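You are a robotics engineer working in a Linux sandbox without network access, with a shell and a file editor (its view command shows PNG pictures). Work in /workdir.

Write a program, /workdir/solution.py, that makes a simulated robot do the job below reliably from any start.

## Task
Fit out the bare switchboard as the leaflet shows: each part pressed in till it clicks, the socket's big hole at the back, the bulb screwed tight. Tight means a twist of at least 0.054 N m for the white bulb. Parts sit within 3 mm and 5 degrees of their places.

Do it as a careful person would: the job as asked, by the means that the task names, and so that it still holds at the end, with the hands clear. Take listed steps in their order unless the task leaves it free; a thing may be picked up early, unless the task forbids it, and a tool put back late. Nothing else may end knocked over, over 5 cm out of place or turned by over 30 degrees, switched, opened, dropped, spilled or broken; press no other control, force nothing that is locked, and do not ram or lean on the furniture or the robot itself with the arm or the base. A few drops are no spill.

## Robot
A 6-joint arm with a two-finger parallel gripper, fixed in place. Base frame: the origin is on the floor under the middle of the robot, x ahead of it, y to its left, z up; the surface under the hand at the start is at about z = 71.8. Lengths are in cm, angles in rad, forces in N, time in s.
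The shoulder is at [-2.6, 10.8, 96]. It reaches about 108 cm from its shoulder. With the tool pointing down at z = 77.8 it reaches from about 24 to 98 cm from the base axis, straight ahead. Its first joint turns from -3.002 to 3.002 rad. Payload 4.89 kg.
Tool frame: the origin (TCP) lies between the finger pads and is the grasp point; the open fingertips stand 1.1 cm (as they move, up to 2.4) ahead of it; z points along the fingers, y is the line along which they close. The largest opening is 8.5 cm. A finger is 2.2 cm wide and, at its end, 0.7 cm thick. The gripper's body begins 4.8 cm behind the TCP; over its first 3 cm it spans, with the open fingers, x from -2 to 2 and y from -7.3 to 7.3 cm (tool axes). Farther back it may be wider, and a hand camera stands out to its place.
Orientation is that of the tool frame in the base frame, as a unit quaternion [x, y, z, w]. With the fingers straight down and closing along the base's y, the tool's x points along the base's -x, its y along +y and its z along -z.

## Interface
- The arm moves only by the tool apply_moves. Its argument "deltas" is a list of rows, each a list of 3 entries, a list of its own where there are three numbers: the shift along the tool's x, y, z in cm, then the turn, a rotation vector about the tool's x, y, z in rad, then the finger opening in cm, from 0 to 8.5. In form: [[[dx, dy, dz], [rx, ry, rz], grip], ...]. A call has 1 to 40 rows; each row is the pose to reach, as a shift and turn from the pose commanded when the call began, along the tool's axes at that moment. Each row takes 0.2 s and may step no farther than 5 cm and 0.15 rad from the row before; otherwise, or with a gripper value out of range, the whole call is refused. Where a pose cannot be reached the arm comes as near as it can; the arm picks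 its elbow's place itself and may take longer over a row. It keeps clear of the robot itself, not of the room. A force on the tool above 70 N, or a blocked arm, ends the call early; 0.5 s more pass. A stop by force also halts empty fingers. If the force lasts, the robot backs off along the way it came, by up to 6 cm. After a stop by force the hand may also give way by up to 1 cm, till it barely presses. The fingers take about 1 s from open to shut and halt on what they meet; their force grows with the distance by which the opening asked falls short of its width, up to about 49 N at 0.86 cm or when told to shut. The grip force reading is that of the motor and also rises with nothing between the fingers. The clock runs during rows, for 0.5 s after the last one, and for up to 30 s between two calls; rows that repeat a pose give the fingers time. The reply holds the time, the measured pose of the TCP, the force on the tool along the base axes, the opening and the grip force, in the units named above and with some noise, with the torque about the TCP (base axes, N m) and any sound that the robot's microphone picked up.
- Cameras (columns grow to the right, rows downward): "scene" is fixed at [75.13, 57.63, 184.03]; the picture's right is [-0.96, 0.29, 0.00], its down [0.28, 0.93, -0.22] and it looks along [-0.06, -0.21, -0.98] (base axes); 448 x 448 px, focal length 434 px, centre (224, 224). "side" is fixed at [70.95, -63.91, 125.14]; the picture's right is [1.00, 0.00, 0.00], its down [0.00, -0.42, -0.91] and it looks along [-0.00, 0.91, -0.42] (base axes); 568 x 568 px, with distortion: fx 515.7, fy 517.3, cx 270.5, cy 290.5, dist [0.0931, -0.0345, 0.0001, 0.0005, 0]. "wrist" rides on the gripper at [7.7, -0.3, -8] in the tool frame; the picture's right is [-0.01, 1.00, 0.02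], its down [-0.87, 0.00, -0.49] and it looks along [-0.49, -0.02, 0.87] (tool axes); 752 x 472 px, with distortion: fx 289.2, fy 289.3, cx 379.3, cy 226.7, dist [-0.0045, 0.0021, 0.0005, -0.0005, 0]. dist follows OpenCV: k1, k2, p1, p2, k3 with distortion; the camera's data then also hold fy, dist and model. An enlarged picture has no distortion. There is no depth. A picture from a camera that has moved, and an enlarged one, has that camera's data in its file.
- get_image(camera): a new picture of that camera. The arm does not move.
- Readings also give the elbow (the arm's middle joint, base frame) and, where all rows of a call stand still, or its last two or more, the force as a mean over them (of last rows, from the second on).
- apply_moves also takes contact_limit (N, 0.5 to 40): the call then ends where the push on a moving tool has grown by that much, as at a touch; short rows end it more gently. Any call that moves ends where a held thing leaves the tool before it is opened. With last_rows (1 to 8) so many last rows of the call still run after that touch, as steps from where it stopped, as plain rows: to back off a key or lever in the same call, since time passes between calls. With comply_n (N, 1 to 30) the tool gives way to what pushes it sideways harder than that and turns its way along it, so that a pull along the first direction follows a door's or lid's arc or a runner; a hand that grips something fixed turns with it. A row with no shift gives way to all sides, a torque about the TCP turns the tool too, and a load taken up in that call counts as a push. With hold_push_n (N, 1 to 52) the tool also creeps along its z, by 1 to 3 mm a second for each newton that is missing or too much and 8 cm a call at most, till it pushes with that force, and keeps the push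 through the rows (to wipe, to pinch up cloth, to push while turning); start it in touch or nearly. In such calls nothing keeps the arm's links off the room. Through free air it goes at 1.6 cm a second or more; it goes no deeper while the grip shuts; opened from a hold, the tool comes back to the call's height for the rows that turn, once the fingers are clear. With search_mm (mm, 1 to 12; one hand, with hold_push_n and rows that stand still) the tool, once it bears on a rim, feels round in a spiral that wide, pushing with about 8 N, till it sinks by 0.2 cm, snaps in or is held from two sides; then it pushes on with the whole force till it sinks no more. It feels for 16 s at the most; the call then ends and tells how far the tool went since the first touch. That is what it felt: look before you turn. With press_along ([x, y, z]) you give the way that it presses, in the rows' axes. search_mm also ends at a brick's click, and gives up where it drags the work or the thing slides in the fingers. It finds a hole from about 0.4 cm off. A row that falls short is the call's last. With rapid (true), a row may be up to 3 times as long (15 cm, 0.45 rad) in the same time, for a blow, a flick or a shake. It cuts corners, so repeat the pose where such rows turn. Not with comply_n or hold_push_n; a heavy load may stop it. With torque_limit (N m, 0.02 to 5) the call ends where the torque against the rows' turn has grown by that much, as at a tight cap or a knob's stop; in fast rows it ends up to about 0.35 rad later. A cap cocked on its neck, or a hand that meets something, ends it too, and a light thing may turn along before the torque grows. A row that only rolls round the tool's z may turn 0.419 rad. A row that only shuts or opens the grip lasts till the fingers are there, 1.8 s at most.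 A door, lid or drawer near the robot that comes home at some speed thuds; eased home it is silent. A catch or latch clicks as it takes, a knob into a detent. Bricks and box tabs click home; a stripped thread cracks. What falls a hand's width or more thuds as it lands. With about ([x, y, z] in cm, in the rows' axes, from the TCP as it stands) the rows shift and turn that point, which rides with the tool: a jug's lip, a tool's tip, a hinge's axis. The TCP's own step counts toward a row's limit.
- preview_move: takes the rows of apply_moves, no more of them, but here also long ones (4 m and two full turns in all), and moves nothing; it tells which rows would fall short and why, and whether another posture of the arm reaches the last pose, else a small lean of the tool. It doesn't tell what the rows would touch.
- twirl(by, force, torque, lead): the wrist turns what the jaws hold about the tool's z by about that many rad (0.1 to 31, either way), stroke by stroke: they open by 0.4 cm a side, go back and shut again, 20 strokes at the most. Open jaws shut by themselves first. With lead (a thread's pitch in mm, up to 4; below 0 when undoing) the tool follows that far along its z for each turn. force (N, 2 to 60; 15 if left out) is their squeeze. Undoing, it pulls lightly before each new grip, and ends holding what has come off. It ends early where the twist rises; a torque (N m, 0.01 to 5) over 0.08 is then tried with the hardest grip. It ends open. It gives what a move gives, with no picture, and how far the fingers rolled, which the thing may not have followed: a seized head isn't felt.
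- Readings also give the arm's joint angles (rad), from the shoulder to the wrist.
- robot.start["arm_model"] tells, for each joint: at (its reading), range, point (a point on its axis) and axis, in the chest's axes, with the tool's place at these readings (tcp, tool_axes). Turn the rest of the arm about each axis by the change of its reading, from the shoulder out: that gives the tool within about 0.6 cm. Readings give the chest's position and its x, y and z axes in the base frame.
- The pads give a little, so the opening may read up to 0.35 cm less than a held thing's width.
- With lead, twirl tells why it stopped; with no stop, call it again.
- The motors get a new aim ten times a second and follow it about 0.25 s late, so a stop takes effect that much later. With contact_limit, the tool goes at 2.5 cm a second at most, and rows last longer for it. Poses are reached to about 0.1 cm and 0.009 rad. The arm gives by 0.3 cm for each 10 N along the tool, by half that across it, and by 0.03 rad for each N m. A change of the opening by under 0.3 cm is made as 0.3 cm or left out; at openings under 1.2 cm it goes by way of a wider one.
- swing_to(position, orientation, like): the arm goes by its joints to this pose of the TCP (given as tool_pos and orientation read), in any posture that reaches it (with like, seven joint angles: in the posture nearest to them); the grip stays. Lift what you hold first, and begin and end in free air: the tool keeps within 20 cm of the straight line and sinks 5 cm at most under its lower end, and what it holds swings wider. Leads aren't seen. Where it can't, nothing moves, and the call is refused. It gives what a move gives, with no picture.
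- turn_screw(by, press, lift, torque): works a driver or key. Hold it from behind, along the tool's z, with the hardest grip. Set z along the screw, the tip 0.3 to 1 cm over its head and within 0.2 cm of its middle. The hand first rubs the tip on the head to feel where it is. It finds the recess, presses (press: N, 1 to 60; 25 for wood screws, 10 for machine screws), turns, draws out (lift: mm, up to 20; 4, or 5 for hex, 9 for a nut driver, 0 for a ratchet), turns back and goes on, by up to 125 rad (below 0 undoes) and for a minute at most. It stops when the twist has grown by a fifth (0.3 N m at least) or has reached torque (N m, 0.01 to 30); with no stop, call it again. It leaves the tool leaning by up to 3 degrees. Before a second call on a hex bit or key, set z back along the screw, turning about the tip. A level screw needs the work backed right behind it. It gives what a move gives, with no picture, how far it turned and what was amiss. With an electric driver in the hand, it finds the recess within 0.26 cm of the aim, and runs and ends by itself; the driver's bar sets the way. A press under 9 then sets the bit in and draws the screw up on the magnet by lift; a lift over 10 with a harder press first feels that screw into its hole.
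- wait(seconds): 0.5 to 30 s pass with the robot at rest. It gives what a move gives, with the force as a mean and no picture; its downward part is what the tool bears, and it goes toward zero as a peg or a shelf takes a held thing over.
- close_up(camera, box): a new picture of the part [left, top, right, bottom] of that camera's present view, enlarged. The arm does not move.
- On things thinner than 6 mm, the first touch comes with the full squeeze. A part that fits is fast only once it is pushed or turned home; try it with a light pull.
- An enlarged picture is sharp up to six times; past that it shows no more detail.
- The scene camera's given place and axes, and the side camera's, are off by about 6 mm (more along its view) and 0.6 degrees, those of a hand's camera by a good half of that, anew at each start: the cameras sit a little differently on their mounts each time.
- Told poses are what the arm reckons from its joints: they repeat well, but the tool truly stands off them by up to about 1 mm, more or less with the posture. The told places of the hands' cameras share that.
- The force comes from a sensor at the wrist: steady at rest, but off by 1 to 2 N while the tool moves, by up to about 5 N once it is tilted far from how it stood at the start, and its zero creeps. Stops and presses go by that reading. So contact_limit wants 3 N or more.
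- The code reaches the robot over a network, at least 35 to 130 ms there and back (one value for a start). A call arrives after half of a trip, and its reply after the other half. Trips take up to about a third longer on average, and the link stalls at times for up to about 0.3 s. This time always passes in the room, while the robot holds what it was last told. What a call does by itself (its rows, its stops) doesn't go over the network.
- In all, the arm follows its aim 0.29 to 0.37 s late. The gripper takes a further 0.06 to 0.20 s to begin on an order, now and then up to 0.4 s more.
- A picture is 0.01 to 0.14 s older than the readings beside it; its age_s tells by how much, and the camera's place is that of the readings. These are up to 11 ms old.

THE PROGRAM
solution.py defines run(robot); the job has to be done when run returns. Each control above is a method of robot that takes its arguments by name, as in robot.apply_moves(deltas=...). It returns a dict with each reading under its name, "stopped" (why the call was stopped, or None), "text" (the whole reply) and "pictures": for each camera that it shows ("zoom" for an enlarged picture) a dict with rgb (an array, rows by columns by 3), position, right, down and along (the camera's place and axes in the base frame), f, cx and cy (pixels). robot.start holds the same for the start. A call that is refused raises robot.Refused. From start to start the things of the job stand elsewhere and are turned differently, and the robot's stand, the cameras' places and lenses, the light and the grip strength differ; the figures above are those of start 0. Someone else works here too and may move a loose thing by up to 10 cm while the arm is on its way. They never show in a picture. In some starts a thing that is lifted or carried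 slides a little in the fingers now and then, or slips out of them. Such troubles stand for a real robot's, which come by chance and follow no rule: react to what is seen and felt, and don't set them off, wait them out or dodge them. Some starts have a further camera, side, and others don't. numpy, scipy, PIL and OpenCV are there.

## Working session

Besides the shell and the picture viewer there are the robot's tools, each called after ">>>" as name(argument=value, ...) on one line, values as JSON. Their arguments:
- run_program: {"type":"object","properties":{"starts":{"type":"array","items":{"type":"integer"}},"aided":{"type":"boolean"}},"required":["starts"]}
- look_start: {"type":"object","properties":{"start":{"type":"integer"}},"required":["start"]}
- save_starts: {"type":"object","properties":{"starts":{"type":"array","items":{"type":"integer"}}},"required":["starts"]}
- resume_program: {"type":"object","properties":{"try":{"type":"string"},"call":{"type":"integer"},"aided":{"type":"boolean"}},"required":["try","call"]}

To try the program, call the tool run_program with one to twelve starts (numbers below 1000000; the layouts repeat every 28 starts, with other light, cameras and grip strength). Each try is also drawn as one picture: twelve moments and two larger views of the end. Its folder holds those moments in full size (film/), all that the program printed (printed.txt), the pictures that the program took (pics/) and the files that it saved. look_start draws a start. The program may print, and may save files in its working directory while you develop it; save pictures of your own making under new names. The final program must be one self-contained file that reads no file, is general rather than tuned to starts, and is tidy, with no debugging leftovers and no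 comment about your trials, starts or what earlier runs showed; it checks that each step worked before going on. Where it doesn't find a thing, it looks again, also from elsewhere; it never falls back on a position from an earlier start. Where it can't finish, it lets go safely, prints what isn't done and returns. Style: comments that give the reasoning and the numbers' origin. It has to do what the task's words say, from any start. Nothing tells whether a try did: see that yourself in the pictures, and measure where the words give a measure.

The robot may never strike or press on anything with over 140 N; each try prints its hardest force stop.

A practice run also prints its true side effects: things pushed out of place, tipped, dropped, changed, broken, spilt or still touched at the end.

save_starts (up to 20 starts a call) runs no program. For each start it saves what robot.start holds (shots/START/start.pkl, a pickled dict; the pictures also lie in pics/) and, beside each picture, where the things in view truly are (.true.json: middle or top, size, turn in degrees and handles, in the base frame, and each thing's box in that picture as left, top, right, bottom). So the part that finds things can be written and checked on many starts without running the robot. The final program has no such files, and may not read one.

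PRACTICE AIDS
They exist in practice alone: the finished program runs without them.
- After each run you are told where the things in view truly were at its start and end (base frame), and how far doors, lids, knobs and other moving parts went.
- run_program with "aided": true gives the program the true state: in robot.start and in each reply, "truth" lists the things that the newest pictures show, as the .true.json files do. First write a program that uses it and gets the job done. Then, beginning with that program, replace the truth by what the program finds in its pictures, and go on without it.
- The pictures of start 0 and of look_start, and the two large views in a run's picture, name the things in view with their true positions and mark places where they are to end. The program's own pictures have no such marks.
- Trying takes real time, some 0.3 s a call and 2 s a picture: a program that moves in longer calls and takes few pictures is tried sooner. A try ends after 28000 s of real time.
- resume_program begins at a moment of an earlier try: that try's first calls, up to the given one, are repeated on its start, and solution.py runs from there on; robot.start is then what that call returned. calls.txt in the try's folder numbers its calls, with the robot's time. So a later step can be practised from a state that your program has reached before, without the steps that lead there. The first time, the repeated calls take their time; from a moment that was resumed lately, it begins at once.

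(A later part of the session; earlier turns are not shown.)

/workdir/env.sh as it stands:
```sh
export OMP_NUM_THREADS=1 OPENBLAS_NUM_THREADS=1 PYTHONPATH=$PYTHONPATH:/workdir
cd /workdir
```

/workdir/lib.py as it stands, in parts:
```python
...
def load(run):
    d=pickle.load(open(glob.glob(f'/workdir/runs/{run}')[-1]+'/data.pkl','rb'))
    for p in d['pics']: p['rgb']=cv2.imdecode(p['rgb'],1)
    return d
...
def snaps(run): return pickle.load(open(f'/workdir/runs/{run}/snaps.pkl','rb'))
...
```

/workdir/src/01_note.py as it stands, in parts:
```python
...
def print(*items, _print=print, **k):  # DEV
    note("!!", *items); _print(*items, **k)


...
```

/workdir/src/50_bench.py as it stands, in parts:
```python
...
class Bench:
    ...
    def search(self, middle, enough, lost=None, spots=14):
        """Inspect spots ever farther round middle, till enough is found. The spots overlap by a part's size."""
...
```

```bash
cd /workdir && cat src/00_head.py src/20_parts.py src/60_plan.py
```

```text
"""Fit out the switchboard as its leaflet shows.

Lengths are in cm, angles in rad, forces in N. A pose is a 4 x 4 matrix in the base frame.
"""
import collections
import contextlib
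import functools
import itertools

import cv2
import numpy as np
from scipy.optimize import least_squares
from scipy.spatial import ConvexHull
from scipy.spatial.transform import Rotation

# ------------------------------------------------------------------ geometry

X, Y, Z = np.eye(3)
DOWN = np.diag([-1.0, 1.0, -1.0])  # fingers down, closing along y, camera toward the robot
norm = np.linalg.norm


def unit(v):
    return v / np.maximum(norm(v, axis=-1, keepdims=True), 1e-9)


def turn(vector):
    return cv2.Rodrigues(np.asarray(vector, float))[0]


def turn_vector(matrix):
    return Rotation.from_matrix(matrix[:3, :3]).as_rotvec()


def turn_onto(a, b):
    """The least turn that takes the unit vector a to b."""
    axis = np.cross(a, b)
    angle = np.arctan2(norm(axis), np.dot(a, b))
    if norm(axis) < 1e-6:
        axis = np.cross(a, Y if abs(a[1]) < 0.9 else X)
    return turn(unit(axis) * angle)


def pose(rotation=np.eye(3), place=(0, 0, 0)):
    result = np.eye(4)
    result[:3, :3], result[:3, 3] = rotation, place
    return result


def inverse(T):
    return pose(T[:3, :3].T, -T[:3, :3].T @ T[:3, 3])


def apply(T, points):
    return np.asarray(points, float) @ T[:3, :3].T + T[:3, 3]


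def shifted(T, by):
    return pose(T[:3, :3], T[:3, 3] + by)


def turned(T, vector, about):
    R = turn(vector)
    return pose(R, about - R @ about) @ T


def heading(v):
    return np.arctan2(v[1], v[0])


def tilt(T):
    return np.arccos(np.clip(T[2, 2], -1, 1))


def levelled(T, z=None):
    return pose(turn(Z * heading(T[:, 0])), (T[0, 3], T[1, 3], T[2, 3] if z is None else z))


def wrap(angle):
    return (angle + np.pi) % (2 * np.pi) - np.pi


def grid(*axes):
    return np.array(list(itertools.product(*axes)), float)


# ------------------------------------------------------------------ the parts
# All sizes were measured by fitting these models to close pictures. They hold for a board 26 cm long;
# the whole kit comes larger or smaller by one factor, which is measured on the board at the start.
# A part's frame has its origin in the middle of its foot and z up. The board's frame has its origin in
# the middle of its top, x to the right and y to the back, as in the leaflet's view from above.


def switch_solids(width, rocker_colour):
    return [("dark", box(width - 0.43, 4.17, 0, 1.4)), ("white", box(width, 4.6, 1.4, 2.2)),
            (rocker_colour, rounded(box(width - 1.32, 2.68, 2.2, 2.71), 0.15))]


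def adaptor_body():
    corners = [(side * x, y) for side in (1, -1) for x, y in ((0.55, 1.39), (1.11, -1.09))]
    return np.vstack([rod(r, z0, z1, x, y, 16)
                      for x, y in corners for r, z0, z1 in ((0.71, 1.53, 3.46), (0.61, 1.41, 3.58))])


def bulb_glass():
    rings = [circle(2.26 * np.cos(a), 4.99 + 2.26 * np.sin(a), n=16) for a in np.radians(range(-20, 90, 20))]
    return np.vstack([circle(1.2, 1.78, n=16)] + rings)


PINS = ((0, 1.28, 0.36), (0.95, -0.94, 0.26), (-0.95, -0.94, 0.26))  # x, y, radius; the big one is at the back


def grip(axis, width, z0, z1, length=0.0, y=0.0):
    """Two faces to grip: the closing axis (None: any way across a round part), their distance, middle and size."""
    return axis, width, np.array([0, y, (z0 + z1) / 2]), np.array([length, z1 - z0])


# folds: in how many turns about z the part looks the same (0: round). depth: how far it sinks into its seat.
# press: (closing axis, opening, z) at which the fingertips bear evenly on its top, clear of rockers and shafts.
# blob: the colours that give it away. rests: its axes that usually point up. twins: turns that hardly show.
KINDS = {
    "bulb holder": dict(
        solids=[("dark", rod(1.9, 0, 1.4)), ("white", rod(2.51, 1.4, 2.2)), ("brass", rod(1.56, 2.5, 4.1))],
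        marks=[("bore", circle(1.12, 4.1))],
        grips=[grip(None, 3.1, 2.5, 4.1), grip(None, 5.0, 1.4, 2.2)],
        folds=0, depth=1.4, press=(None, 1.9, 4.1), blob=["bright"], rests=[Z]),
    "socket": dict(
        solids=[("dark", box(4.57, 4.57, 0, 1.4)), ("white", box(5, 5, 1.4, 3))],
        marks=[("hole", circle(r + 0.02, 3, x, y, 12)) for x, y, r in PINS],
        grips=[grip(X, 5.0, 1.4, 3.0, 5.0), grip(Y, 5.0, 1.4, 3.0, 5.0)],
        folds=1, depth=1.4, press=(None, 0, 3.0), blob=["bright"], rests=[Z], twins=(90, 180, 270)),
    "fuse base": dict(
        solids=[("white", box(2.58, 4.78, 0, 1.4)), ("white", box(3, 5.2, 1.4, 2.6))],
        marks=[("hole", oblong(1.05, 0.35, 2.6, 0, y)) for y in (1.4, -1.4)],
        grips=[grip(X, 3.0, 1.4, 2.6, 5.2), grip(Y, 5.2, 1.4, 2.6, 3.0)],
        folds=2, depth=1.4, press=(None, 0, 2.6), blob=["bright"], rests=[Z]),
    "pilot lamp": dict(
        solids=[("dark", np.vstack([circle(0.7, 0), rod(0.8, 0.1, 1.4)])),
                ("orange", np.vstack([rod(1.05, 1.4, 2.5), circle(0.7, 2.9)]))],
        marks=[("crease", circle(0.7, 2.9))],
        grips=[grip(None, 2.1, 1.4, 2.5), grip(Z, 2.9, 0.95, 1.95, 1.0)],
        folds=0, depth=1.4, press=(None, 0, 2.9), blob=["vivid"], rests=[Z, X, -Z]),
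    "white switch": dict(
        solids=switch_solids(2.6, "white"), marks=[],
        grips=[grip(X, 2.6, 1.4, 2.2, 4.6), grip(Y, 4.6, 1.4, 2.2, 2.6)],
        folds=2, depth=1.4, press=(Y, 3.6, 2.2), blob=["bright"], rests=[Z]),
    "regulator": dict(
        solids=[("dark", box(4.17, 4.17, 0, 1.4)), ("white", box(4.6, 4.6, 1.4, 2.35)),
                ("steel", np.vstack([rod(0.3, 2.35, 3.2, n=12), circle(0.2, 3.35, n=12)]))],
        marks=[("hole", circle(0.1, 2.37, x, y, 8)) for x, y, _ in circle(1.86, 0, n=8)],
        grips=[grip(X, 4.6, 1.4, 2.35, 4.6), grip(Y, 4.6, 1.4, 2.35, 4.6)],
        folds=4, depth=1.4, press=(None, 1.4, 2.35), blob=["bright"], rests=[Z]),
    "red switch": dict(
        solids=switch_solids(3.0, "red"), marks=[],
        grips=[grip(X, 3.0, 1.4, 2.2, 4.6), grip(Y, 4.6, 1.4, 2.2, 3.0)],
        folds=2, depth=1.4, press=(Y, 3.6, 2.2), blob=["red", "bright"], rests=[Z]),
    "fuse carrier": dict(
        solids=[("white", box(2.39, 4.79, 1, 1.75)), ("white", rounded(box(0.87, 3.5, 1.75, 2.94), 0.25))]
        + [("brass", box(0.97, 0.28, 0, 1, 0, y)) for y in (1.4, -1.4)], marks=[],
        grips=[grip(X, 1.4, 1.75, 3.0, 3.5), grip(Y, 4.8, 1.0, 1.75, 2.4), grip(Y, 4.0, 1.75, 3.0, 0.9)],
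        folds=2, depth=1.0, press=(None, 0, 3.2), blob=["bright"], rests=[Z, X - 0.36 * Z]),
    "knob": dict(
        solids=[("dark", np.vstack([rod(1.4, 0, 1.03), circle(1.32, 1.75), circle(1.2, 1.9)]))],
        marks=[("hole", circle(0.33, 0, n=12)[::-1])],
        grips=[grip(None, 2.78, 0.0, 1.5)],
        folds=0, depth=0.95, press=(None, 0, 1.9), blob=["dark"], rests=[Z, -Z]),
    "adaptor": dict(
        solids=[("blue", adaptor_body())] + [("brass", rod(r, 0, 1.41, x, y, 12)) for x, y, r in PINS], marks=[],
        grips=[grip(Y, 3.9, 1.5, 3.45, 1.1, 0.15), grip(X, 3.64, 1.5, 3.45, 0, -1.09)],
        folds=1, depth=1.4, press=(None, 0, 3.58), blob=["blue"], rests=[Z, X, -X, Y], twins=(80, 120, 180, 240, 280)),
    "bulb": dict(
        solids=[("steel", np.vstack([circle(0.88, 0), rod(1.09, 0.2, 1.78)])), ("white", bulb_glass())], marks=[],
        grips=[grip(None, 4.45, 4.95, 5.05), grip(None, 2.18, 0.2, 1.78)],
        folds=0, depth=1.6, press=None, blob=["bright"], rests=[Z, X + 0.25 * Z]),
}
TUMBLED = {0: [X, -Z], 1: [X, -X, Y, -Y, -Z], 2: [X, Y, -Z], 4: [X, -Z]}  # other rests, by the number of folds
SURE, LIKELY = 0.74, 0.57  # likeness of a part that is beyond doubt, and the least that counts

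# The leaflet's steps 2 to 7 in their order: the part, and where its foot ends in the board's frame.
STEPS = [("bulb holder", (-8.5, 3.4, -1.4)), ("socket", (8.5, 3.4, -1.4)),
         ("fuse base", (-2, 3.4, -1.4)), ("pilot lamp", (2.6, 3.4, -1.4)),
         ("white switch", (-10, -4, -1.4)), ("white switch", (-5.2, -4, -1.4)),
         ("regulator", (1.5, -4, -1.4)), ("red switch", (8.5, -4, -1.4)),
         ("fuse carrier", (-2, 3.4, 0.2)), ("knob", (1.5, -4, 1.0)),
         ("adaptor", (8.5, 3.4, 0.2)), ("bulb", (-8.5, 3.4, 1.18))]
SHORT_CATCH = ("white switch", "red switch", "knob")  # these jump by 1 mm as they click in, the others by 4
GOES_ON = {"fuse carrier": "fuse base", "knob": "regulator", "adaptor": "socket", "bulb": "bulb holder"}

ROUGH_TABLE = 71.8  # as the task tells it, good to about 1 cm; only the first search starts from it
SIZES = (0.94, 1.0, 1.06)  # the kit's sizes that this search tries
BOARD_HEIGHT = 4.0
BOARD_SOLIDS = [("wood", box(26, 16, -3.6, 0))]  # it stands on feet
BOARD_HOLES = [circle(1.93, 0, -8.5, 3.4), oblong(4.64, 4.64, 0, 8.5, 3.4), oblong(2.64, 4.84, 0, -2, 3.4),
               circle(0.82, 0, 2.6, 3.4), oblong(2.24, 4.24, 0, -10, -4), oblong(2.24, 4.24, 0, -5.2, -4),
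               oblong(4.24, 4.24, 0, 1.5, -4), oblong(2.64, 4.24, 0, 8.5, -4)]
BOARD_MARKS = [("hole", hole) for hole in BOARD_HOLES] + [
    ("screw", circle(0.317, 0, x, y, 8)) for x, y, _ in oblong(24.4, 14.4, 0)]

# The wooden tray that the parts come on, with a raised rack along its back; its origin is on the table.
TRAY_TOP = 0.85
TRAY_SOLIDS = [("wood", box(31, 22, 0, TRAY_TOP)), ("wood", box(22, 7, TRAY_TOP, 1.75, 3.7, 7))]
RACK_HOLES = np.array([[x, 7, 0] for x in (-4.3, 3.8, 11.4)])
TRAY_OUTLINES = [oblong(31, 22, 0), oblong(22, 7, 0, 3.7, 7)]

# The leaflet is a card that leans back over a foot plate; its origin is the middle of its lower edge.
LEAFLET_CARD = np.array([[x, y + back, z] for x in (-20, 20) for y, z in ((0, 0), (12.8, 27.2)) for back in (0, 0.15)])
LEAFLET_BULK = np.vstack([LEAFLET_CARD * [1.02, 1, 1.01] - 0.4 * Y,
                          oblong(40, 13, 0, 0, 6.5), oblong(26, 18.4, 0, 0, 9.2)])
LEAFLET_FOOT = box(40, 18.4, 0, 0.3, 0, 9.2)

# ------------------------------------------------------------------ the hand's shape

PAD_WIDTH, PAD_THICKNESS, PAD_LENGTH = 2.2, 0.75, 3.75
WIDE_OPEN = 8.5


def tip_reach(opening):
    """How far the fingertips stand ahead of the TCP: each pad swings on a link 5.75 cm long."""
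    return np.sqrt(5.75 ** 2 - (opening / 2 - 0.57) ** 2) - 3.32


def hand_boxes(opening):
    """Boxes (low corner, high corner) round the hand in the tool frame, read off side views of it.
    The first four are the fingers."""
    y, tip = opening / 2, tip_reach(opening)
    paired = [(1.1, y, y + PAD_THICKNESS, tip - PAD_LENGTH, tip), (0.75, y + 0.7, y + 1.4, tip - 4.3, tip - 0.55),
              (1.45, y + 0.1, y + 1.8, tip - 5.3, tip - 3.7), (1.95, y, y + 3.4, -6, tip - 4.3),
              (1.95, 0, 7.3, -10, -4.8), (1.3, y + 1.5, min(7.5, y + 4.8), -5, tip - 5.5)]
    boxes = [[(-x, *ends[:1], z0), (x, *ends[1:], z1)]
             for x, y0, y1, z0, z1 in paired for ends in ((y0, y1), (-y1, -y0))]
    return np.array(boxes + [[(-3.9, -3.9, -29), (3.9, 3.9, -10)], [(-5.5, -1.5, -12.2), (-3, 1.5, -8.1)],
                             [(3, -2.1, -12.8), (10.2, 2.1, -7.4)]])


@functools.lru_cache(None)
def hand_points(opening):
    """Points all over the fingers, and points all over the rest of the hand."""
    def skin(low, high, spacing):
        points = grid(*[np.linspace(a, b, int((b - a) / spacing) + 2) for a, b in zip(low, high)])
        return points[((points == low) | (points == high)).any(1)]
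    boxes = hand_boxes(opening)
    return np.vstack([skin(*b, 0.4) for b in boxes[:4]]), np.vstack([skin(*b, 1.3) for b in boxes[4:]])


# ------------------------------------------------------------------ choosing grasps


Grasp = collections.namedtuple("Grasp", "pose width cost")  # the tool's pose in the part's frame
Target = collections.namedtuple("Target", "pose cost slack")  # a pose for the part; how far short of it will do
Plan = collections.namedtuple("Plan", "cost frame grasp opening target")  # frame: the part's pose that the grasp is for


@functools.lru_cache(None)
def grasps(name, scale):
    """All ways to grip a part: each pair of faces, pitched about the closing axis, at many places on the pads.
    A grasp costs less the more of the faces it covers, and the farther the part may slide without leaving the pads."""
    kind, shape, found = KINDS[name], part_shape(name, scale), []
    rank_cost = 2 if name == "bulb" else 0.15  # the bulb is taken by its cap only where its glass is hemmed in
    for rank, (axis, width, middle, size) in enumerate(kind["grips"]):
        width, y = width * scale, Y if axis is None else axis
        up = X if y is Z else Z
        square = np.column_stack([np.cross(up, y), y, -up])
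        face = grid(np.linspace(-0.5, 0.5, 21), [0], np.linspace(-0.5, 0.5, 21)) * [size[0], 0, size[1]] * scale
        hand = np.vstack(hand_points(round(width + 0.2, 1)))
        hand = hand[norm(hand, axis=1) < 8]
        for pitch, aside, depth in grid(np.radians(range(-180, 180, 6)), (0, 0.4, -0.4, 0.7, -0.7),
                                        (-0.3, 0, 0.2, 0.3, 0.4, 0.6, 0.8, 1.1)):
            pads = face @ turn(Y * pitch) + [aside, 0, -depth]  # the faces, from the middle of the fingertips
            inside = np.minimum(PAD_WIDTH / 2 - abs(pads[:, 0]), -pads[:, 2])
            if inside.max() < 0.45:
                continue
            held = face[inside > 0]
            cost = (1 - min(1, norm(np.ptp(held, axis=0) * [0.4, 0, 1]) / 1.4) + 0.6 * abs(held[:, 0].mean())
                    + 3 * (PAD_WIDTH / 2 - inside.max()) + 0.3 * abs(aside) + rank_cost * rank)
            for flip in (0,) if axis is None else (0, np.pi):
                T = (pose(square @ turn(Z * flip) @ turn(Y * pitch), middle * scale)
                     @ pose(place=(-aside, 0, depth - tip_reach(width))))
                if shape.distance(apply(T, hand)).min() > 0.03:
                    found.append(Grasp(T, width, cost))
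    return found


@functools.lru_cache(None)
def flanks(name):
    """The part's axes that point up when it lies still on a side: the middle of its bulk is then over a face."""
    shape = part_shape(name, 1.0)
    hulls = [ConvexHull(corners) for corners in shape.solids]
    middle = np.average([(hull.min_bound + hull.max_bound) / 2 for hull in hulls], 0, [hull.volume for hull in hulls])
    planes = np.unique(ConvexHull(shape.corners).equations.round(4), axis=0)
    depths = -planes @ np.r_[middle, 1]
    ups = []
    for i in np.argsort(depths):
        down = planes[i, :3]
        feet = middle + depths[i] * down + np.outer((-0.06, 0.06), unit(Z - down[2] * down))
        if abs(down[2]) < 0.6 and (feet @ planes[:, :3].T + planes[:, 3]).max() < 0.002:
            ways = [-down] if KINDS[name]["folds"] else [side * norm(down[:2]) * X - down[2] * Z for side in (1, -1)]
            ups += [way for way in ways if all(way @ up < 0.8 for up in ups)]
    return ups


def frames(part):
    """The part's pose; for a round part, that turned about its axis in steps from where its y is level."""
    if part.kind["folds"]:
        return [part.pose]
    z = part.pose[:3, 2]
    y = unit(np.cross(z, Z if abs(z[2]) < 0.99 else X))
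    R = np.column_stack([np.cross(y, z), y, z])
    return [pose(R @ turn(Z * spin), part.pose[:3, 3]) for spin in np.radians(range(0, 360, 15))]


def lean(T):
    """How far a tool pose is from pointing straight down."""
    return np.arccos(np.clip(-T[..., 2, 2], -1, 1))


class Planner:
    """Weighs grasps and targets against the arm's reach and the things in the way. margin is the room
    that the hand has to spare as it grips; closing, if given, is the way along which the fingers are to close."""

    MOST_LEAN = 1.4

    def __init__(self, arm, ground, margin=0.0, closing=None):
        self.arm, self.ground, self.margin, self.closing = arm, ground, margin, closing

    def strain(self, T):
        """The cost of a posture; infinite unless the arm can also come down to it from 4 cm above."""
        arm = self.arm
        if not (arm.reaches(T) and arm.reaches(shifted(T, 4 * Z), 0.2)) or self.ground.arm_gap(arm.links(T)) < 0:
            return np.inf
        q = arm.joints(T)
        return 0.08 * q[6] ** 2 + 8 * max(0, abs(q[6]) - 2.75) + 2 * max(0, 0.5 - q[3])

    def pick(self, T, width):
        """(cost, opening) for gripping with the tool at T: the wider the fingers can open, the better."""
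        if self.ground.hand_gap(T, width) >= self.margin:
            for cost, more in ((0, 1.6), (0.25, 1.0), (1.0, 0.5)):
                if all(self.ground.hand_gap(T, width + share * more) >= self.margin for share in (1, 0.5)):
                    return cost + self.strain(T), width + max(0.4, 0.75 * more)
        return np.inf, None

    def place(self, hold, width, targets, lean_cost, worst=np.inf):
        """The (cost, target) that suits best for a part gripped with the tool at hold in its frame."""
        best = worst, None
        tools = np.reshape([target.pose for target in targets], (-1, 4, 4)) @ hold
        least = np.where(lean(tools) < self.MOST_LEAN,
                         [target.cost for target in targets] + lean_cost * lean(tools), np.inf)
        for i in np.argsort(least):
            if least[i] >= best[0]:
                break
            short = -min(self.ground.hand_gap(tools[i], width + more) for more in (0, 0.7))
            if short <= targets[i].slack:
                cost = least[i] + self.strain(tools[i]) + (0.5 + 0.5 * short if short > 0 else 0)
                best = min(best, (cost, targets[i]), key=lambda item: item[0])
        return best if best[1] else (np.inf, None)

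    def plans(self, part, poses, targets, lean_cost, worst, within=0.0):
        """For each of these poses of the part, the best Plan to bring it to one of the targets; but only those
        within so much of the cheapest. The likeliest grasps are weighed first, so that most need not be."""
        if not (poses and targets):
            return []
        options, best, placings = grasps(part.name, part.scale), {}, {}
        fingers = np.array([grasp.pose[:3, 2] for grasp in options])
        leans = np.arccos(np.clip(-np.array(poses)[:, 2, :3] @ fingers.T, -1, 1))
        first = np.where(leans < self.MOST_LEAN, [grasp.cost for grasp in options] + leans * (0.5 + leans), np.inf)
        if self.closing is not None:
            closings = np.array(poses)[:, :3, :3] @ np.array([grasp.pose[:3, 1] for grasp in options]).T
            first[abs(self.closing @ closings) < 0.7] = np.inf
        leans = np.arccos(np.clip(-fingers @ np.array([target.pose[2, :3] for target in targets]).T, -1, 1))
        then = np.where(leans < self.MOST_LEAN, [target.cost for target in targets] + lean_cost * leans, np.inf).min(1)
        pairs = np.argwhere(first + then < worst)
        for k, i in pairs[np.argsort((first + then)[tuple(pairs.T)])]:
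            grasp, bound = options[i], min(worst, best[k].cost if k in best else worst) - first[k, i] - 0.05
            if then[i] < bound:
                cost, opening = self.pick(poses[k] @ grasp.pose, grasp.width)
                if cost + then[i] < bound and i not in placings:
                    then[i], placings[i] = self.place(grasp.pose, grasp.width, targets, lean_cost, worst - first[k, i])
                if cost + then[i] < bound:
                    best[k] = Plan(first[k, i] + cost + then[i], poses[k], grasp, opening, placings[i])
                    worst = min(worst, best[k].cost + within)
        return sorted((plan for plan in best.values() if plan.cost <= worst), key=lambda plan: plan.cost)

    def plan(self, part, targets, lean_cost, worst=12.0):
        """The best Plan to bring a part from where it is to one of the targets, or None."""
        return next(iter(self.plans(part, frames(part), targets, lean_cost, worst)), None)
```

```bash
cd /workdir && sed -n 262,385p src/70_job.py
```

```text
            """Part and board are measured from one posture, so the errors of the arm and the mount cancel."""
            self.measure_held()
            self.require_board()
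            return self.board @ seat @ inverse(self.held.pose)

        def height():
            return arm.pose[2, 3] - home[2, 3]

        rim = depth - 0.6 * (name == "bulb")  # the top-heavy bulb stands only once its cap is 6 mm in
        for spiral in (3, 4, 6):  # mm
            home = aim()
            if arm.move(shifted(home, (depth + 0.3) * Z), 0.5, contact_limit=5):
                raise Trouble(f"the {name} met something on its way to the seat")
            self.tighten()
            arm.tare()
            arm.move(shifted(home, (arm.aim - arm.pose)[:3, 3] * [0.5, 0.5, 0]), 0.2, contact_limit=5)
            self.require_hold()
            note("    touch", height(), (arm.pose - home)[:2, 3], np.degrees(lean(home)))
            # On the rim it hardly yields to a push; where it only binds in the hole, it sinks on with each newton.
            # The two must be told apart, since a search from within the hole drags the board along.
            touch = height()
            entered = min(rim, max(depth - 0.3, touch - 0.12))
            if height() > entered:
                arm.push(9)
                note("    light push", height())
            if entered < height() < touch - 0.03:
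                arm.push(15)
                note("    firmer push", height())
            if height() > entered:
                arm.push(10, search_mm=spiral)
                entered = min(rim, max(depth - 0.3, touch - 0.2))
                note("    search", height(), (arm.pose - home)[:2, 3], arm.state["stopped"])
            self.require_hold()
            if height() < entered:
                break
            arm.ease()
            arm.rise(1.5, 0.7)
            arm.stay()
        else:
            raise Trouble(f"the {name} does not enter its seat")
        short = -ground.hand_gap(home, arm.width)
        if name == "bulb":
            if height() > self.THREAD + 0.25:
                arm.push(6)
        elif short < 0.1:
            self.push_home(height)
        else:
            arm.push(12)
        return self.let_go()

    def push_by_grip(self, part):
        """Grip a part that stands in its seat anew, so high up that the fingers can follow it, and push it home.
        As it clicks in, the wound-up arm shoots after it: a grip cushions that blow, while fingertips do not."""
        planner, seat = Planner(self.arm, self.ground(part), margin=0.12), self.nearest_seat(part)
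        plans = [plan for frame in frames(part.at(seat))
                 for plan in planner.plans(part, [frame], [Target(frame, 0, 0)], self.SEAT_LEAN, 8)]
        if not plans:
            return part
        plan = min(plans, key=lambda plan: plan.cost)
        self.take_hold(part, plan._replace(frame=shifted(plan.frame, Z * (part.pose - seat)[2, 3])))
        self.tighten()
        self.push_home(lambda: (self.arm.pose @ self.held.pose - seat)[2, 3])
        return self.let_go()

    def over_seat(self, part, seat, z, opening, axis=None, leans=(0,), sweep=(0,)):
        """Go over a part that stands in its seat. Returns the tool pose with the fingertips at z of the seated part."""
        planner = Planner(self.arm, self.ground(part))
        yaws = np.radians(range(0, 360, 15)) if axis is None else heading(axis) + np.array([-0.5, 0.5]) * np.pi
        tools = [seat @ pose(turn(Z * yaw) @ DOWN @ turn(Y * angle), z * Z) @ pose(place=-tip_reach(opening) * Z)
                 for yaw in yaws for angle in leans]

        def cost(T):
            blocked = sum(planner.ground.hand_gap(T @ pose(turn(Z * roll)), opening) < -0.2 for roll in sweep)
            return planner.strain(T) + 3 * lean(T) + 10 * blocked

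        T = min(tools, key=cost)
        if cost(T) >= 10 * (len(sweep) // 2 + 1):
            raise Trouble(f"the hand can't get at the {part.name} in its seat")
        on_board = inverse(self.board) @ T
        self.arm.opening = opening
        self.travel(shifted(T, 4 * Z))
        self.arm.stay()
        self.last_look(part, self.require_board(), rise=0.3)
        return self.board @ on_board

    def press(self, part, seat):
        """Press a part that stands in its seat home with the fingertips."""
        arm, (axis, opening, z) = self.arm, part.kind["press"]
        home = self.over_seat(part, seat, z * self.scale, opening * self.scale, axis, leans=(0, 0.15, -0.15))
        arm.move(shifted(home, 2 * Z), 0.5, contact_limit=5)
        arm.move(home, 0.25, contact_limit=5)
        self.push_home(lambda: arm.pose[2, 3] - home[2, 3])
        note("    pressed", arm.opening, arm.width)
        if opening:  # the push folds the pads inward by 2 mm each; pinching a rocker, they would pull the part out
            arm.jaws(arm.opening + 1)
        arm.rise(1, 0.5)
        arm.rise(3)
        arm.jaws(5)

    def press_popped(self):
        """Press each fitted part in again that was heard to come out of its catch. The topmost one takes any
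        under it along, and the one that is being fitted gets pressed anyway."""
        count, covered = len(self.fitted), [GOES_ON.get(part.name) for part in self.fitted] + ["bulb"]
        steps = [i for i, (name, _) in enumerate(STEPS[:count + 1]) if name not in covered]
        for _ in range(3):
            if self.arm.pops:
                place, clicks = self.arm.pops[0], self.arm.clicks
                step = min(reversed(steps), key=lambda i: round(norm((self.on_board(STEPS[i][1]) - place)[:2]), 1))
                if step < count:
                    part = self.fitted[step].at(self.board @ self.fitted[step].pose)
                    self.press(part, part.pose)
                    self.doubts = self.doubts - {step} if self.arm.clicks > clicks else self.doubts | {step}
                self.arm.pops = [other for other in self.arm.pops if other is not place]

    def screw(self, part):
        """Screw in the bulb that stands in its holder. True once it stays put against the twist asked for."""
        arm, (_, width, middle, _) = self.arm, part.kind["grips"][0]
        opening = width * self.scale + 1.8
        z = (middle[2] - 1.1) * self.scale
        home = self.over_seat(part, self.nearest_seat(part), z, opening, sweep=np.arange(-2, 2.1, 0.5))
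        if arm.move(shifted(home, self.THREAD * Z), 0.5, contact_limit=5):
            raise Trouble("the hand met something over the bulb")
        tight = False
        for _ in range(6):
```

```bash
cd /workdir && cat src/40_arm.py src/01_note.py src/99_dev.py final.sh build.sh; ls; ls runs 2>/dev/null | tail -5
```

```text
# ------------------------------------------------------------------ the arm


class Arm:
    """Absolute moves on top of the robot's relative rows, and the kinematics of its elbow-up posture."""

    ROW_SHIFT, ROW_TURN = 4.5, 0.135  # a row may step 5 cm and 0.15 rad

    def __init__(self, robot):
        self.robot, self.state, self.opening = robot, robot.start, WIDE_OPEN
        self.aim, self.zero, self.clicks = self.pose, np.zeros(3), 0
        self.pops = []  # where the hand was when a part was heard to come out of its catch
        model = robot.start["arm_model"]
        point, axis = np.array(model["point"]), np.array(model["axis"])
        self.base = point[0] + robot.start["chest position"]
        self.limits = np.array(model["range"]) + [0.06, -0.06]
        self.limits[1, 0] = -0.2  # leaning back any farther, the upper arm can meet the mast on the stand
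        self.limits[2] = 0  # the readings list a joint that this arm lacks
        self.upper, self.fore = (norm(np.cross(point[i + 1] - point[i], axis[1])) for i in (2, 3))
        self.aside = (point[5] - point[0]) @ axis[1]
        self.wrist = abs((point[6] - point[5]) @ axis[5])
        self.hand = (model["tcp"] - point[5]) @ axis[6]

    @property
    def pose(self):
        return pose(Rotation.from_quat(self.state["orientation"]).as_matrix(), self.state["tool_pos"])

    @property
    def width(self):
        return self.state["grip_width"]

    @property
    def force(self):
        return np.array(self.state.get("mean force", self.state["contact_force"])) - self.zero

    def tare(self):
        """The force's zero creeps, and changes with the tool's tilt; call this at rest in free air."""
        self.zero = self.zero + self.force

    def joints(self, T):
        """The joint angles for a tool pose, or for the nearest one if it lies too far."""
        wrist = T[:3, 3] - self.hand * T[:3, 2] - self.base
        pan = heading(wrist) - np.arcsin(min(1, self.aside / norm(wrist[:2])))
        out, side = np.array([np.cos(pan), np.sin(pan), 0]), np.array([-np.sin(pan), np.cos(pan), 0])
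        link = unit(np.cross(T[:3, 2], side))
        far, up = (wrist - self.wrist * link) @ out, (wrist - self.wrist * link)[2]
        cosine = (far ** 2 + up ** 2 - self.upper ** 2 - self.fore ** 2) / (2 * self.upper * self.fore)
        bend = np.arccos(np.clip(cosine, -1, 1))
        lift = np.arctan2(far, up) - np.arctan2(self.fore * np.sin(bend), self.upper + self.fore * np.cos(bend))
        return np.array([pan, lift, 0, bend, lift + bend + np.arctan2(link[2], link @ out),
                         np.arccos(np.clip(T[:3, 2] @ side, -1, 1)), np.arctan2(link @ T[:3, 1], -link @ T[:3, 0])])

    def reaches(self, T, least_bend=0.3, leeway=0.0):
        """Whether the arm can work at a tool pose. An elbow bent by less than 0.3 rad gains under 1 cm of reach and
        follows poorly; with the hand near the wrist's own axis, small turns of the tool need large ones of joints."""
        q, (low, high) = self.joints(T), self.limits.T
        return (((low - leeway <= q) & (q <= high + leeway)).all()
                and q[3] > least_bend and np.sin(q[5]) > 0.45 - 4 * leeway)

    def passes(self, T):
        """The same with some leeway, so that a pose at the very limit can always be left again."""
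        return self.reaches(T, 0.15, 0.04)

    def orientation(self, q):
        out, side = np.array([np.cos(q[0]), np.sin(q[0]), 0]), np.array([-np.sin(q[0]), np.cos(q[0]), 0])
        rise = q[4] - q[1] - q[3]
        link = np.cos(rise) * out + np.sin(rise) * Z
        z = np.cross(side, link) * np.sin(q[5]) + side * np.cos(q[5])
        return np.column_stack([-link, np.cross(link, z), z]) @ turn(Z * q[6])

    def links(self, T):
        """Points along the axes of the wrist and the forearm, which are all within 6 cm of their axes."""
        q = self.joints(T)
        out, side = np.array([np.cos(q[0]), np.sin(q[0]), 0]), np.array([-np.sin(q[0]), np.cos(q[0]), 0])
        third = T[:3, 3] - self.hand * T[:3, 2]
        second = third - self.wrist * unit(np.cross(T[:3, 2], side))
        first = second - self.aside * side
        elbow = self.base + self.upper * (np.sin(q[1]) * out + np.cos(q[1]) * Z)
        return np.vstack([np.linspace(a, b, n)
                          for a, b, n in ((third, second, 3), (second, first, 4), (first, elbow, 8))])

    def line(self, A, B, step=ROW_SHIFT):
        """Rows from A to B: the TCP goes straight, and the tool turns the way that its joints allow."""
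        qa, qb = self.joints(A), self.joints(B)
        turns = [self.orientation(q) for q in np.linspace(qa, qb, 9)]
        angle = 8 * max(norm(turn_vector(a.T @ b)) for a, b in zip(turns, turns[1:]))
        n = int(max(norm(B[:3, 3] - A[:3, 3]) / step, angle / self.ROW_TURN)) + 1
        return [pose(self.orientation(qa + (qb - qa) * t), A[:3, 3] + (B - A)[:3, 3] * t)
                for t in np.arange(1, n) / n] + [B]

    def call(self, name, **arguments):
        self.state = getattr(self.robot, name)(**arguments)
        if "out of reach" in self.state["text"] and not self.state["stopped"]:
            self.state["stopped"] = "out of reach"
        self.aim = self.pose
        sounds = " ".join(line for line in self.state["text"].splitlines() if line.startswith("heard"))
        if "snap" in sounds or "click" in sounds:
            self.clicks += 1
            self.pops = [place for place in self.pops if norm((place - self.aim[:3, 3])[:2]) > 3.5]
        if "pop" in sounds:
            self.pops.append(self.aim[:3, 3])
        if sounds: note("   ", sounds, self.state["time"])  # DEV
        return self.state

    def follow(self, poses, **options):
        """Go through the poses. Returns why the robot stopped, or None."""
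        for i in range(0, len(poses), 22):  # 22 rows turn by less than pi, so their rotation vectors stay smooth
            start, goal = self.aim, poses[i:i + 22][-1]
            steps = [inverse(start) @ T for T in poses[i:i + 22]]
            rows = [[T[:3, 3].round(4).tolist(), turn_vector(T).round(5).tolist(), self.opening] for T in steps]
            if self.call("apply_moves", deltas=rows, **options)["stopped"] or "hold_push_n" in options:
                break
            # Rows count from the pose last commanded, which is not told. Unloaded, the tool stays within a
            # millimetre of it, so the measured pose slowly corrects the one reckoned here.
            off = np.r_[turn_vector(self.pose @ inverse(goal)), (self.pose - goal)[:3, 3]]
            share = 0 if norm(self.force) > 4 else 1 if norm(off[3:]) > 0.25 or norm(off[:3]) > 0.025 else 0.2
            self.aim = shifted(turned(goal, share * off[:3], goal[:3, 3]), share * off[3:])
        return self.state["stopped"]

    def move(self, T, step=ROW_SHIFT, **options):
        return self.follow(self.line(self.aim, T, step), **options)

    def stay(self, rows=2, **options):
        return self.follow([self.aim] * rows, **options)

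    def jaws(self, opening):
        self.opening = float(np.clip(opening, 0, WIDE_OPEN))
        self.stay()

    def rise(self, height, step=2.0):
        """Go straight up; at full stretch, come a little nearer to the robot on the way."""
        inward = unit((self.base - self.aim[:3, 3]) * [1, 1, 0])
        goals = [shifted(self.aim, height * Z + back * inward) for back in (0, 0.3, 0.6, 1.2, 2.5)]
        return self.move(next((T for T in goals if self.joints(T)[3] > 0.15), goals[-1]), step)

    def push(self, force, relieve=False, **options):
        """Press straight down, whichever way the tool leans. Under that load the arm also bends sideways and
        jams the part; to relieve that, the tool gives way by the 0.15 mm that each newton across it stands for."""
        if tilt(self.aim) < np.pi - 0.05:
            options["press_along"] = (-self.aim[2, :3]).round(4).tolist()
        return self.follow([shifted(self.aim, relieve * self.force * [0.015, 0.015, 0])] * 5,
                           hold_push_n=force, **options)

    def ease(self):
        """Take the load off after a push: the arm is wound up by 1 cm for each 20 N."""
        for _ in range(5):
            if abs(self.force[2]) < 2.5:
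                break
            self.follow([shifted(self.aim, Z * self.force[2] / 24)] * 3)
        self.aim = self.pose


import time, pickle, traceback, base64  # DEV
np.set_printoptions(precision=2, suppress=True, linewidth=200)  # DEV
RESUME = None  # DEV
ONE_STEP = True  # DEV


class Tap:  # DEV
    n, job, snaps, log = 0, None, {}, []

    def __init__(s, r): s.r = r; s.start = r.start; s.Refused = r.Refused

    def __getattr__(s, name):
        def f(**k):
            Tap.n += 1
            o = getattr(s.r, name)(**k)
            j = Tap.job
            if o.get("stopped") and "changed by as much" not in o["stopped"] and name != "twirl": note("    stop:", o["stopped"][:110])
            if j:
                P = lambda p: p and (p.name, p.pose.copy())
                Tap.snaps[Tap.n] = dict({a: b for a, b in j.__dict__.items() if a not in ("arm", "eyes") and not callable(b)}, clutter=list(j.clutter), loose=[P(p) for p in j.loose],
                                        fitted=[P(p) for p in j.fitted], held=P(j.held), mount=j.eyes.mount, cast=j.eyes.cast, bracket=j.eyes.bracket, opening=j.arm.opening,
                                        reply={a: b for a, b in o.items() if a != "pictures"}, call=(name, k), width=j.arm.width)
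            return o
        return f


def note(*items):  # DEV
    Tap.log.append(f"{Tap.n} " + " ".join(str(round(float(i), 2) if isinstance(i, (float, np.floating)) else i) for i in items))


def print(*items, _print=print, **k):  # DEV
    note("!!", *items); _print(*items, **k)


def restore(j, d):  # DEV
    j.picked, j.felt, j.fast, j.doubts = [], [], False, set()
    for a, b in d.items():
        if a not in ("mount", "cast", "bracket", "opening", "reply", "call", "width"): setattr(j, a, b)
    P = lambda p: p and Part(p[0], j.scale, p[1])
    j.loose, j.fitted, j.held = [P(p) for p in j.loose], [P(p) for p in j.fitted], P(j.held)
    j.eyes.mount, j.eyes.cast, j.arm.opening = d["mount"], d.get("cast", (1.04, 1.01, .95)), d["opening"]




def run(robot, _run=run, _init=Job.__init__):  # DEV
    def init(j, r):
        _init(j, r); Tap.job = j
        if RESUME:
            restore(j, pickle.loads(base64.b64decode(RESUME))); j.look_round = j.survey = lambda: None
            if ONE_STEP:
                def one(f=j.fit_next): f(); raise Trouble("dev stop")
                j.fit_next = one
    Job.__init__ = init
    try:
        _run(Tap(robot))
    except Exception:
        note(traceback.format_exc()); raise
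    finally:
        note("end", time.process_time())
        open("log.txt", "w").write("\n".join(Tap.log) + "\n"); pickle.dump(Tap.snaps, open("snaps.pkl", "wb"))
#!/bin/sh
# builds solution.py without the DEV lines
cd /workdir && cat $(ls src/*.py | grep -v -e 01_note -e 99_dev) | grep -v -e '# DEV$' -e '^ *note(' > solution.py && python3 -m py_compile solution.py && python3 -m pyflakes solution.py 2>/dev/null; wc solution.py
#!/bin/sh
cd /workdir && cat src/*.py > solution.py && python3 -m py_compile solution.py && python3 -m pyflakes solution.py 2>/dev/null; wc solution.py
__pycache__
audit.py
build.sh
ed.py
env.sh
exp
final.sh
lg
lib.py
lint.py
mont.py
pics
resume.py
runs
shots
show.py
showc.py
sol_022.py
sol_023.py
sol_030.py
solution.py
src
start0
tr.py
v
031_start355
031_start356
031_start357
031_start358
031_start363
```

```bash
cd /workdir && for r in runs/030_* runs/031_*; do echo "== $r"; awk '/== adaptor/{f=1} /== bulb [0-9]/{f=0} f' $r/log.txt | grep -E "plan|grip |heard|push 52|pressed|!!" | cut -c1-110; done | head -220
```

```text
== runs/030_start336
466     plan True 0.2 [0. 0.] 3.41 4.61
471     grip 3.41 3.4 16.1 [ 0.11 -0.08  0.26]
490     push 52 -0.16 [-2.96  1.1  48.31] None
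497 !! Trying again: the adaptor is no longer where it was.
505 !! Looking for the adaptor.
520     grip 3.65 3.67 17.8 [ 0.13 -0.3   0.52]
524     heard: snap 924.1
== runs/030_start337
446     plan True 0.16 [0. 0.] 3.51 4.71
451     grip 3.51 3.47 17.6 [-0.92  0.6   0.18]
468     push 52 0.18 [-2.38 -1.17 49.9 ] None
479     grip 3.77 3.83 18.8 [3.28 0.88 0.18]
484     heard: snap 784.9
== runs/030_start338
447     plan True 0.18 [0.24 0.  ] 3.43 4.63
452     grip 3.43 3.4 16.5 [ 0.1  -0.1   0.57]
456 !! Trying again: stopped on the way: stopped in row 6: the held thing left the tool; the commanded pose is
460 !! Looking for the adaptor.
470     plan False 3.33 [27.19 66.  ] 3.67 4.87
475     grip 3.67 3.66 17.0 [ 0.26  0.32 -0.01]
489     plan True 0.46 [0. 0.] 3.67 4.87
494     grip 3.67 3.66 18.3 [-0.11 -0.25  0.37]
508     heard: snap 854.1
== runs/030_start339
459     plan True 2.61 [6. 6.] 3.61 4.81
464     grip 3.61 3.59 17.7 [-0.17  0.88  0.53]
479     plan True 0.34 [0. 0.] 3.87 5.07
484     grip 3.87 3.89 16.5 [ 0.15 -0.31  0.58]
497     heard: snap 772.5
== runs/030_start340
468     plan True 0.16 [0.21 0.  ] 3.42 4.62
473     grip 3.42 3.4 17.1 [-0.52 -0.23  0.32]
485     heard: snap 788.1
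== runs/030_start341
409     plan True 0.31 [0. 0.] 4.06 5.26
414     grip 4.06 4.05 17.6 [ 0.21 -0.18 -0.2 ]
428     heard: snap 689.3
== runs/030_start342
458     plan True 0.17 [0. 0.] 3.94 5.14
463     grip 3.94 3.92 18.2 [-0.01 -0.04  0.52]
480     heard: snap 769.5
480     push 52 -0.12 [-1.25 -0.79 49.46] None
== runs/030_start343
463     plan True 0.16 [0.22 0.  ] 3.83 5.03
468     grip 3.83 3.81 16.1 [-0.52 -0.01  0.42]
483     plan True 0.16 [0. 0.] 3.83 5.03
488     grip 3.83 3.81 16.3 [-0.73  0.23  0.5 ]
503     plan True 0.16 [0. 0.] 3.83 5.03
508     grip 3.83 3.81 16.6 [0.05 0.04 0.09]
523     plan True 0.16 [0. 0.] 3.83 5.03
528     grip 3.83 3.81 16.0 [-0.06  0.1   0.86]
549     grip 4.11 4.17 16.0 [ 0.37  0.35 -0.14]
554     heard: snap 844.7
== runs/030_start344
467     plan True 0.18 [0. 0.] 3.44 4.64
472     grip 3.44 3.41 17.3 [0.28 0.15 0.66]
491     push 52 0.11 [-4.03 -0.94 49.29] None
502     grip 3.44 3.41 17.6 [-0.27 -0.11  1.48]
510     push 52 0.03 [-4.34 -0.92 49.53] None
525     heard: snap 852.9
528     pressed 0.0 0.0
== runs/030_start345
418     plan True 0.24 [0. 0.] 4.17 5.37
423     grip 4.17 4.17 15.4 [ 0.51 -0.09  0.68]
434     heard: snap 668.5
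== runs/030_start346
463     plan False 0.59 [0. 0.] 3.53 4.73
468     grip 3.53 3.51 17.5 [-0.11 -0.32  0.46]
482     plan True 0.31 [0. 0.] 3.78 4.98
487     grip 3.78 3.75 18.2 [ 0.27 -0.35  0.46]
501     heard: snap 854.9
== runs/030_start353
457     plan True 0.19 [0.24 0.  ] 3.38 4.58
462     grip 3.38 3.36 17.5 [-0.35  0.32  0.65]
480     push 52 -0.06 [-1.82  0.54 47.63] None
492     grip 3.62 3.6 17.6 [-0.28  0.46  0.43]
509     heard: snap 847.0
512     pressed 0.0 0.0
== runs/031_start347
462     plan True 0.17 [0. 0.] 3.55 4.75
467     grip 3.55 3.53 15.6 [0.01 0.55 0.66]
484     push 52 -0.03 [-2.07 -0.06 48.11] None
495     grip 3.8 3.8 15.7 [-0.45 -0.22  0.29]
513     heard: snap 879.8
516     pressed 0.0 0.0
== runs/031_start348
507     plan True 0.19 [0. 0.] 3.55 4.75
512     grip 3.55 3.53 17.0 [0.07 0.11 0.38]
528     heard: snap 907.6
== runs/031_start349
464     plan True 0.19 [0. 0.] 4.22 5.42
469     grip 4.22 4.24 15.1 [-0.03  0.09 -0.09]
483     heard: snap 776.2
== runs/031_start350
422     plan True 0.13 [0. 0.] 3.89 5.09
427     grip 3.89 3.89 16.1 [-0.02  0.14 -0.24]
441     heard: snap 693.3
== runs/031_start351
450     plan True 0.36 [0. 0.] 3.4 4.6
455     grip 3.4 3.37 16.8 [-0.12  0.16  0.46]
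474     push 52 0.21 [-1.62 -0.77 49.19] None
485     grip 3.4 3.37 16.7 [ 0.05 -0.45  0.59]
493     push 52 -0.07 [-3.45 -1.91 48.37] None
511     push 52 0.45 [-4.74 -0.54 50.37] None
515     pressed 0.0 0.0
522 !! Trying again: the adaptor is not home yet.
535     grip 3.4 3.4 17.6 [-0.43  0.4   0.78]
543     push 52 -0.05 [-1.31  0.09 48.1 ] None
561     push 52 0.55 [-2.66  0.04 50.93] None
565     pressed 0.0 0.0
572 !! Trying again: the adaptor is not home yet.
585     grip 3.4 3.4 16.6 [-0.11 -0.46  0.56]
593     push 52 0.04 [-0.92 -0.68 48.33] None
609     heard: snap 943.9
610     pressed 0.0 0.0
== runs/031_start352
475     plan True 0.47 [0.22 0.  ] 3.37 4.57
480     grip 3.37 3.36 17.7 [0.1  0.48 0.72]
498     push 52 -0.11 [-1.93 -0.43 48.24] None
510     grip 3.37 3.36 16.8 [-0.99 -1.29  1.51]
518     push 52 -0.28 [-3.06 -1.95 50.14] None
533     heard: snap 809.7
536     pressed 0.0 0.0
== runs/031_start354
488     plan True 0.19 [0. 0.] 3.96 5.16
493     grip 3.96 3.97 15.5 [ 0.16 -0.28  0.22]
506     heard: snap 841.4
== runs/031_start355
430     plan True 0.2 [0. 0.] 3.72 4.92
435     grip 3.72 3.69 17.2 [-0.09  0.47  0.11]
448     heard: snap 729.0
== runs/031_start356
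487     plan True 0.54 [0. 0.] 3.69 4.89
492     grip 3.69 3.69 16.6 [ 0.06 -0.35  0.43]
509     heard: snap 860.5
== runs/031_start357
400     plan True 0.49 [0.1 0. ] 3.89 5.09
405     grip 3.89 3.88 17.4 [0.88 0.29 0.47]
419     heard: snap 675.6
== runs/031_start358
430     plan True 0.33 [0. 0.] 3.8 5.0
435     grip 3.8 3.8 17.1 [-0.3  -0.08  0.85]
448     heard: snap 708.6
== runs/031_start363
398     plan True 0.2 [0. 0.] 3.66 4.86
403     grip 3.66 3.65 16.4 [-0.61 -1.11  0.71]
420     heard: snap 676.2
420     push 52 -0.24 [-2.98  0.13 47.11] None
```

```bash
cd /workdir && . ./env.sh && cat > exp/w2.py <<'EOF'
import glob,pickle,re,numpy as np,sys
for r in sorted(glob.glob('runs/02[2-9]_*')+glob.glob('runs/03*')):
    try: L=open(r+'/log.txt').read().splitlines(); S=pickle.load(open(r+'/snaps.pkl','rb'))
    except Exception as e: continue
    f=False; out=[]; cur=None
    sc=S[max(S)]['scale']
    for l in L:
        if '== adaptor' in l: f=True
        if re.search(r'== bulb \d',l): f=False
        if not f: continue
        w=l.split()
        if len(w)<2: continue
        if w[1]=='grip':
            ax='Y' if float(w[2])/sc>3.8 else 'X'
            cur=ax
        if w[1]=='push' and w[2]=='20':
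            held=S[int(w[0])]['held']
            out.append([cur if held else 'tips',20,''])
        elif w[1]=='push': out[-1][1]=w[2]
        if 'snap' in l and out: out[-1][2]='*'
        if 'snap' in l and not out: out.append([cur,'early','*'])
    print(r[5:],round(sc,3),' '.join(f'{a}{b}{c}' for a,b,c in out))
EOF
python3 exp/w2.py; ./lg 030_start343 "== adaptor" 70 130
```

```text
022_start140 0.935 X30*
022_start142 0.941 tips40*
022_start145 1.037 Y30*
022_start146 1.084 X40*
022_start147 1.055 X40*
022_start148 0.944 X52*
022_start149 1.068 Y40*
022_start150 0.971 Y40*
022_start151 0.977 X52 tips40*
022_start152 0.974 X52 tips40*
022_start174 1.085 X52 tips40*
022_start202 1.084 X40*
023_start146 1.083 X40*
023_start238 0.998 Y40*
023_start239 0.933 X30*
023_start240 0.927 X40*
023_start241 0.928 X30*
023_start242 1.016 Y30*
023_start244 0.943 Y40*
023_start246 0.971 Y40*
023_start247 1.017 Y40*
023_start249 1.025 X40*
023_start250 0.927 Y30*
023_start251 1.004 X52 tips40*
024_start240 0.927 X52 X28 tips32*
024_start251 1.004 X52 Y36*
024_start253 0.968 X28*
024_start254 0.942 Y28*
024_start255 0.991 X52 X52 tips28*
024_start256 0.938 X28*
024_start257 1.038 Y28*
024_start258 1.084 X52 X52 tips32*
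024_start259 1.052 
024_start260 0.944 X52 X45 tips32*
024_start261 1.07 Y40*
024_start269 0.928 
025_start259 1.052 X28*
025_start269 0.928 X52 Y36*
025_start280 0.934 X52 Y20 tips36*
025_start287 1.053 
025_start290 0.971 Y28*
025_start292 0.976 X32*
025_start293 1.079 Y40*
025_start297 0.928 X52 Y32*
025_start299 1.021 X28*
025_start301 1.068 X32*
025_start303 1.015 Y36*
025_start304 0.999 X52 Y36*
026_start287 1.053 
027_start287 1.053 
028_start241 0.928 X28*
028_start287 1.053 Y32*
028_start301 1.069 X52 X52 tips32*
028_start304 1.0 X52 Y36*
028_start314 1.082 X28*
028_start315 1.053 X28*
028_start316 0.945 
028_start322 1.0 Y28*
028_start323 0.934 X52 X52 tips45*
028_start326 1.017 Y28*
028_start328 0.944 Y45*
028_start330 0.972 Y32*
029_start241 0.928 
030_start336 0.936 X52 Y32*
030_start337 0.966 X52 Y36*
030_start338 0.941 Y36*
030_start339 0.991 Y32*
030_start340 0.939 X28*
030_start341 1.042 Y32*
030_start342 1.082 X52*
030_start343 1.053 Y36*
030_start344 0.946 X52 X52 tips36*
030_start345 1.069 Y28*
030_start346 0.97 Y36*
030_start353 0.928 X52 Y28 tips32*
031_start347 0.975 X52 Y40* tips20
031_start348 0.975 X45*
031_start349 1.081 Y28*
031_start350 0.998 Y32*
031_start351 0.933 X52 X52 tips52 X52 tips52 X52 tips40*
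031_start352 0.926 X52 X52 tips32*
031_start354 1.016 Y28*
031_start355 1.021 X28*
031_start356 0.945 Y40*
031_start357 1.068 X36*
031_start358 0.974 Y32*
031_start363 1.006 X52*
459 == adaptor 717.6 89.87
463 seen [(adaptor, 0.96, 0)] 11
463 plan True 0.16 [0.22 0. ] 3.83 5.03
465 last look 0.96 [-0. 0.01 0. ]
468 grip 3.83 3.81 16.1 [-0.52 -0.01 0.42]
469 weight -0.99
471 held 0.86 0.86 [0. 0.01 0.01] [ 0. 0. -0.]
472 held 0.86 0.86 [-0. 0.01 0.01] [ 0. 0. -0.]
474 held 0.91 0.91 [-0.02 -0.01 0. ] [ 0. 0. -0.]
476 set down [-0.02 0.05 -0.05] 0.0 0.11
483 seen [(adaptor, 0.94, 0)] 11
483 plan True 0.16 [0. 0.] 3.83 5.03
485 last look 0.94 [ 0. 0.03 -0. ]
488 grip 3.83 3.81 16.3 [-0.73 0.23 0.5 ]
489 weight -1.3
491 held 0.87 0.87 [0.01 0. 0.02] [ 0. 0. -0.]
492 held 0.88 0.88 [-0. -0. 0.01] [ 0. 0. -0.]
494 held 0.89 0.89 [-0.01 0.01 0.01] [ 0. 0. -0.]
496 set down [ 0.03 0.04 -0.05] 0.0 0.11
503 seen [(adaptor, 0.92, 0)] 11
503 plan True 0.16 [0. 0.] 3.83 5.03
505 last look 0.96 [ 0.02 0.02 -0. ]
508 grip 3.83 3.81 16.6 [0.05 0.04 0.09]
509 weight -1.37
511 held 0.9 0.9 [-0.01 0.01 0. ] [ 0. 0. -0.]
512 held 0.91 0.91 [-0.01 0. 0. ] [ 0. 0. -0.]
514 held 0.92 0.92 [-0.01 0. 0.01] [-0. 0. -0.]
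516 set down [ 0.07 -0.02 -0.05] 0.0 0.41
523 seen [(adaptor, 0.91, 0)] 11
523 plan True 0.16 [0. 0.] 3.83 5.03
525 last look 0.96 [ 0.01 0. -0. ]
528 grip 3.83 3.81 16.0 [-0.06 0.1 0.86]
529 weight -0.16
531 held 0.89 0.89 [0.01 0.01 0.02] [ 0. 0. -0.]
533 held 0.88 0.88 [-0.01 0. 0.01] [ 0. 0. -0.]
534 board 0.92 [-0.02 -0.03 0.06]
537 touch 1.22 [0.02 0.05] 0.05
538 light push 1.15
546 last look 0.4 [-0.1 -0.07 -0. ]
549 grip 4.11 4.17 16.0 [ 0.37 0.35 -0.14]
551 push 20 0.44 [-2.65 -0.52 11.65] None
552 push 28 0.34 [-3.96 -1.39 24.06] None
553 push 32 0.31 [-4.94 0.07 30.48] None
554 heard: snap 844.7
554 push 36 -0.14 [-1.83 1.1 30.98] None
564 board 0.81 [-0. 0.01 0.01]
564 seated 0.95 [ 0.01 -0.02 0.05] [0. 0. 0.01]
564 == bulb 860.0 96.6
568 seen [(bulb, 0.93, 0)] 11
568 plan True 0.94 [0. 0.] 4.69 5.89
570 last look 0.84 [-0.01 0.01 0. ]
573 grip 4.69 4.56 16.5 [ 0.54 -0.32 0.02]
574 weight -1.3
576 held 0.91 0.91 [0.02 0. 0.02] [-0. -0.1 -0. ]
578 held 0.92 0.92 [ 0. -0. 0.01] [-0. -0.1 0. ]
579 board 0.9 [ 0.06 -0.01 0.07]
582 touch 0.55 [ 0.04 -0.01] 0.13
588 board 0.79 [0.03 0.01 0.06]
588 last look 0.96 [ 0.01 -0.02 0.13]
590 twirl the twist at the wrist rose to the torque asked for 9.36 [-0.08 0. 0.12]
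591 twirl the twist at the wrist rose to the torque asked for 0.02 [-0.09 0.03 0.17]
597 board 0.69 [-0.01 -0.01 0. ]
597 seated 0.89 [-0.02 0.01 0.03] [ 0. 0. -0.]
599 board 0.92 [-0.06 0.03 0.06]
602 slid [ 3.41 2.73 -0. ] [3.2 2.53 0.01] [-7.27 -5.46 1.1 ] None
607 board 0.92 [-0.08 0.03 0.06]
609 !! Each part has clicked in, and the bulb is tight.
609 end 100.55
```

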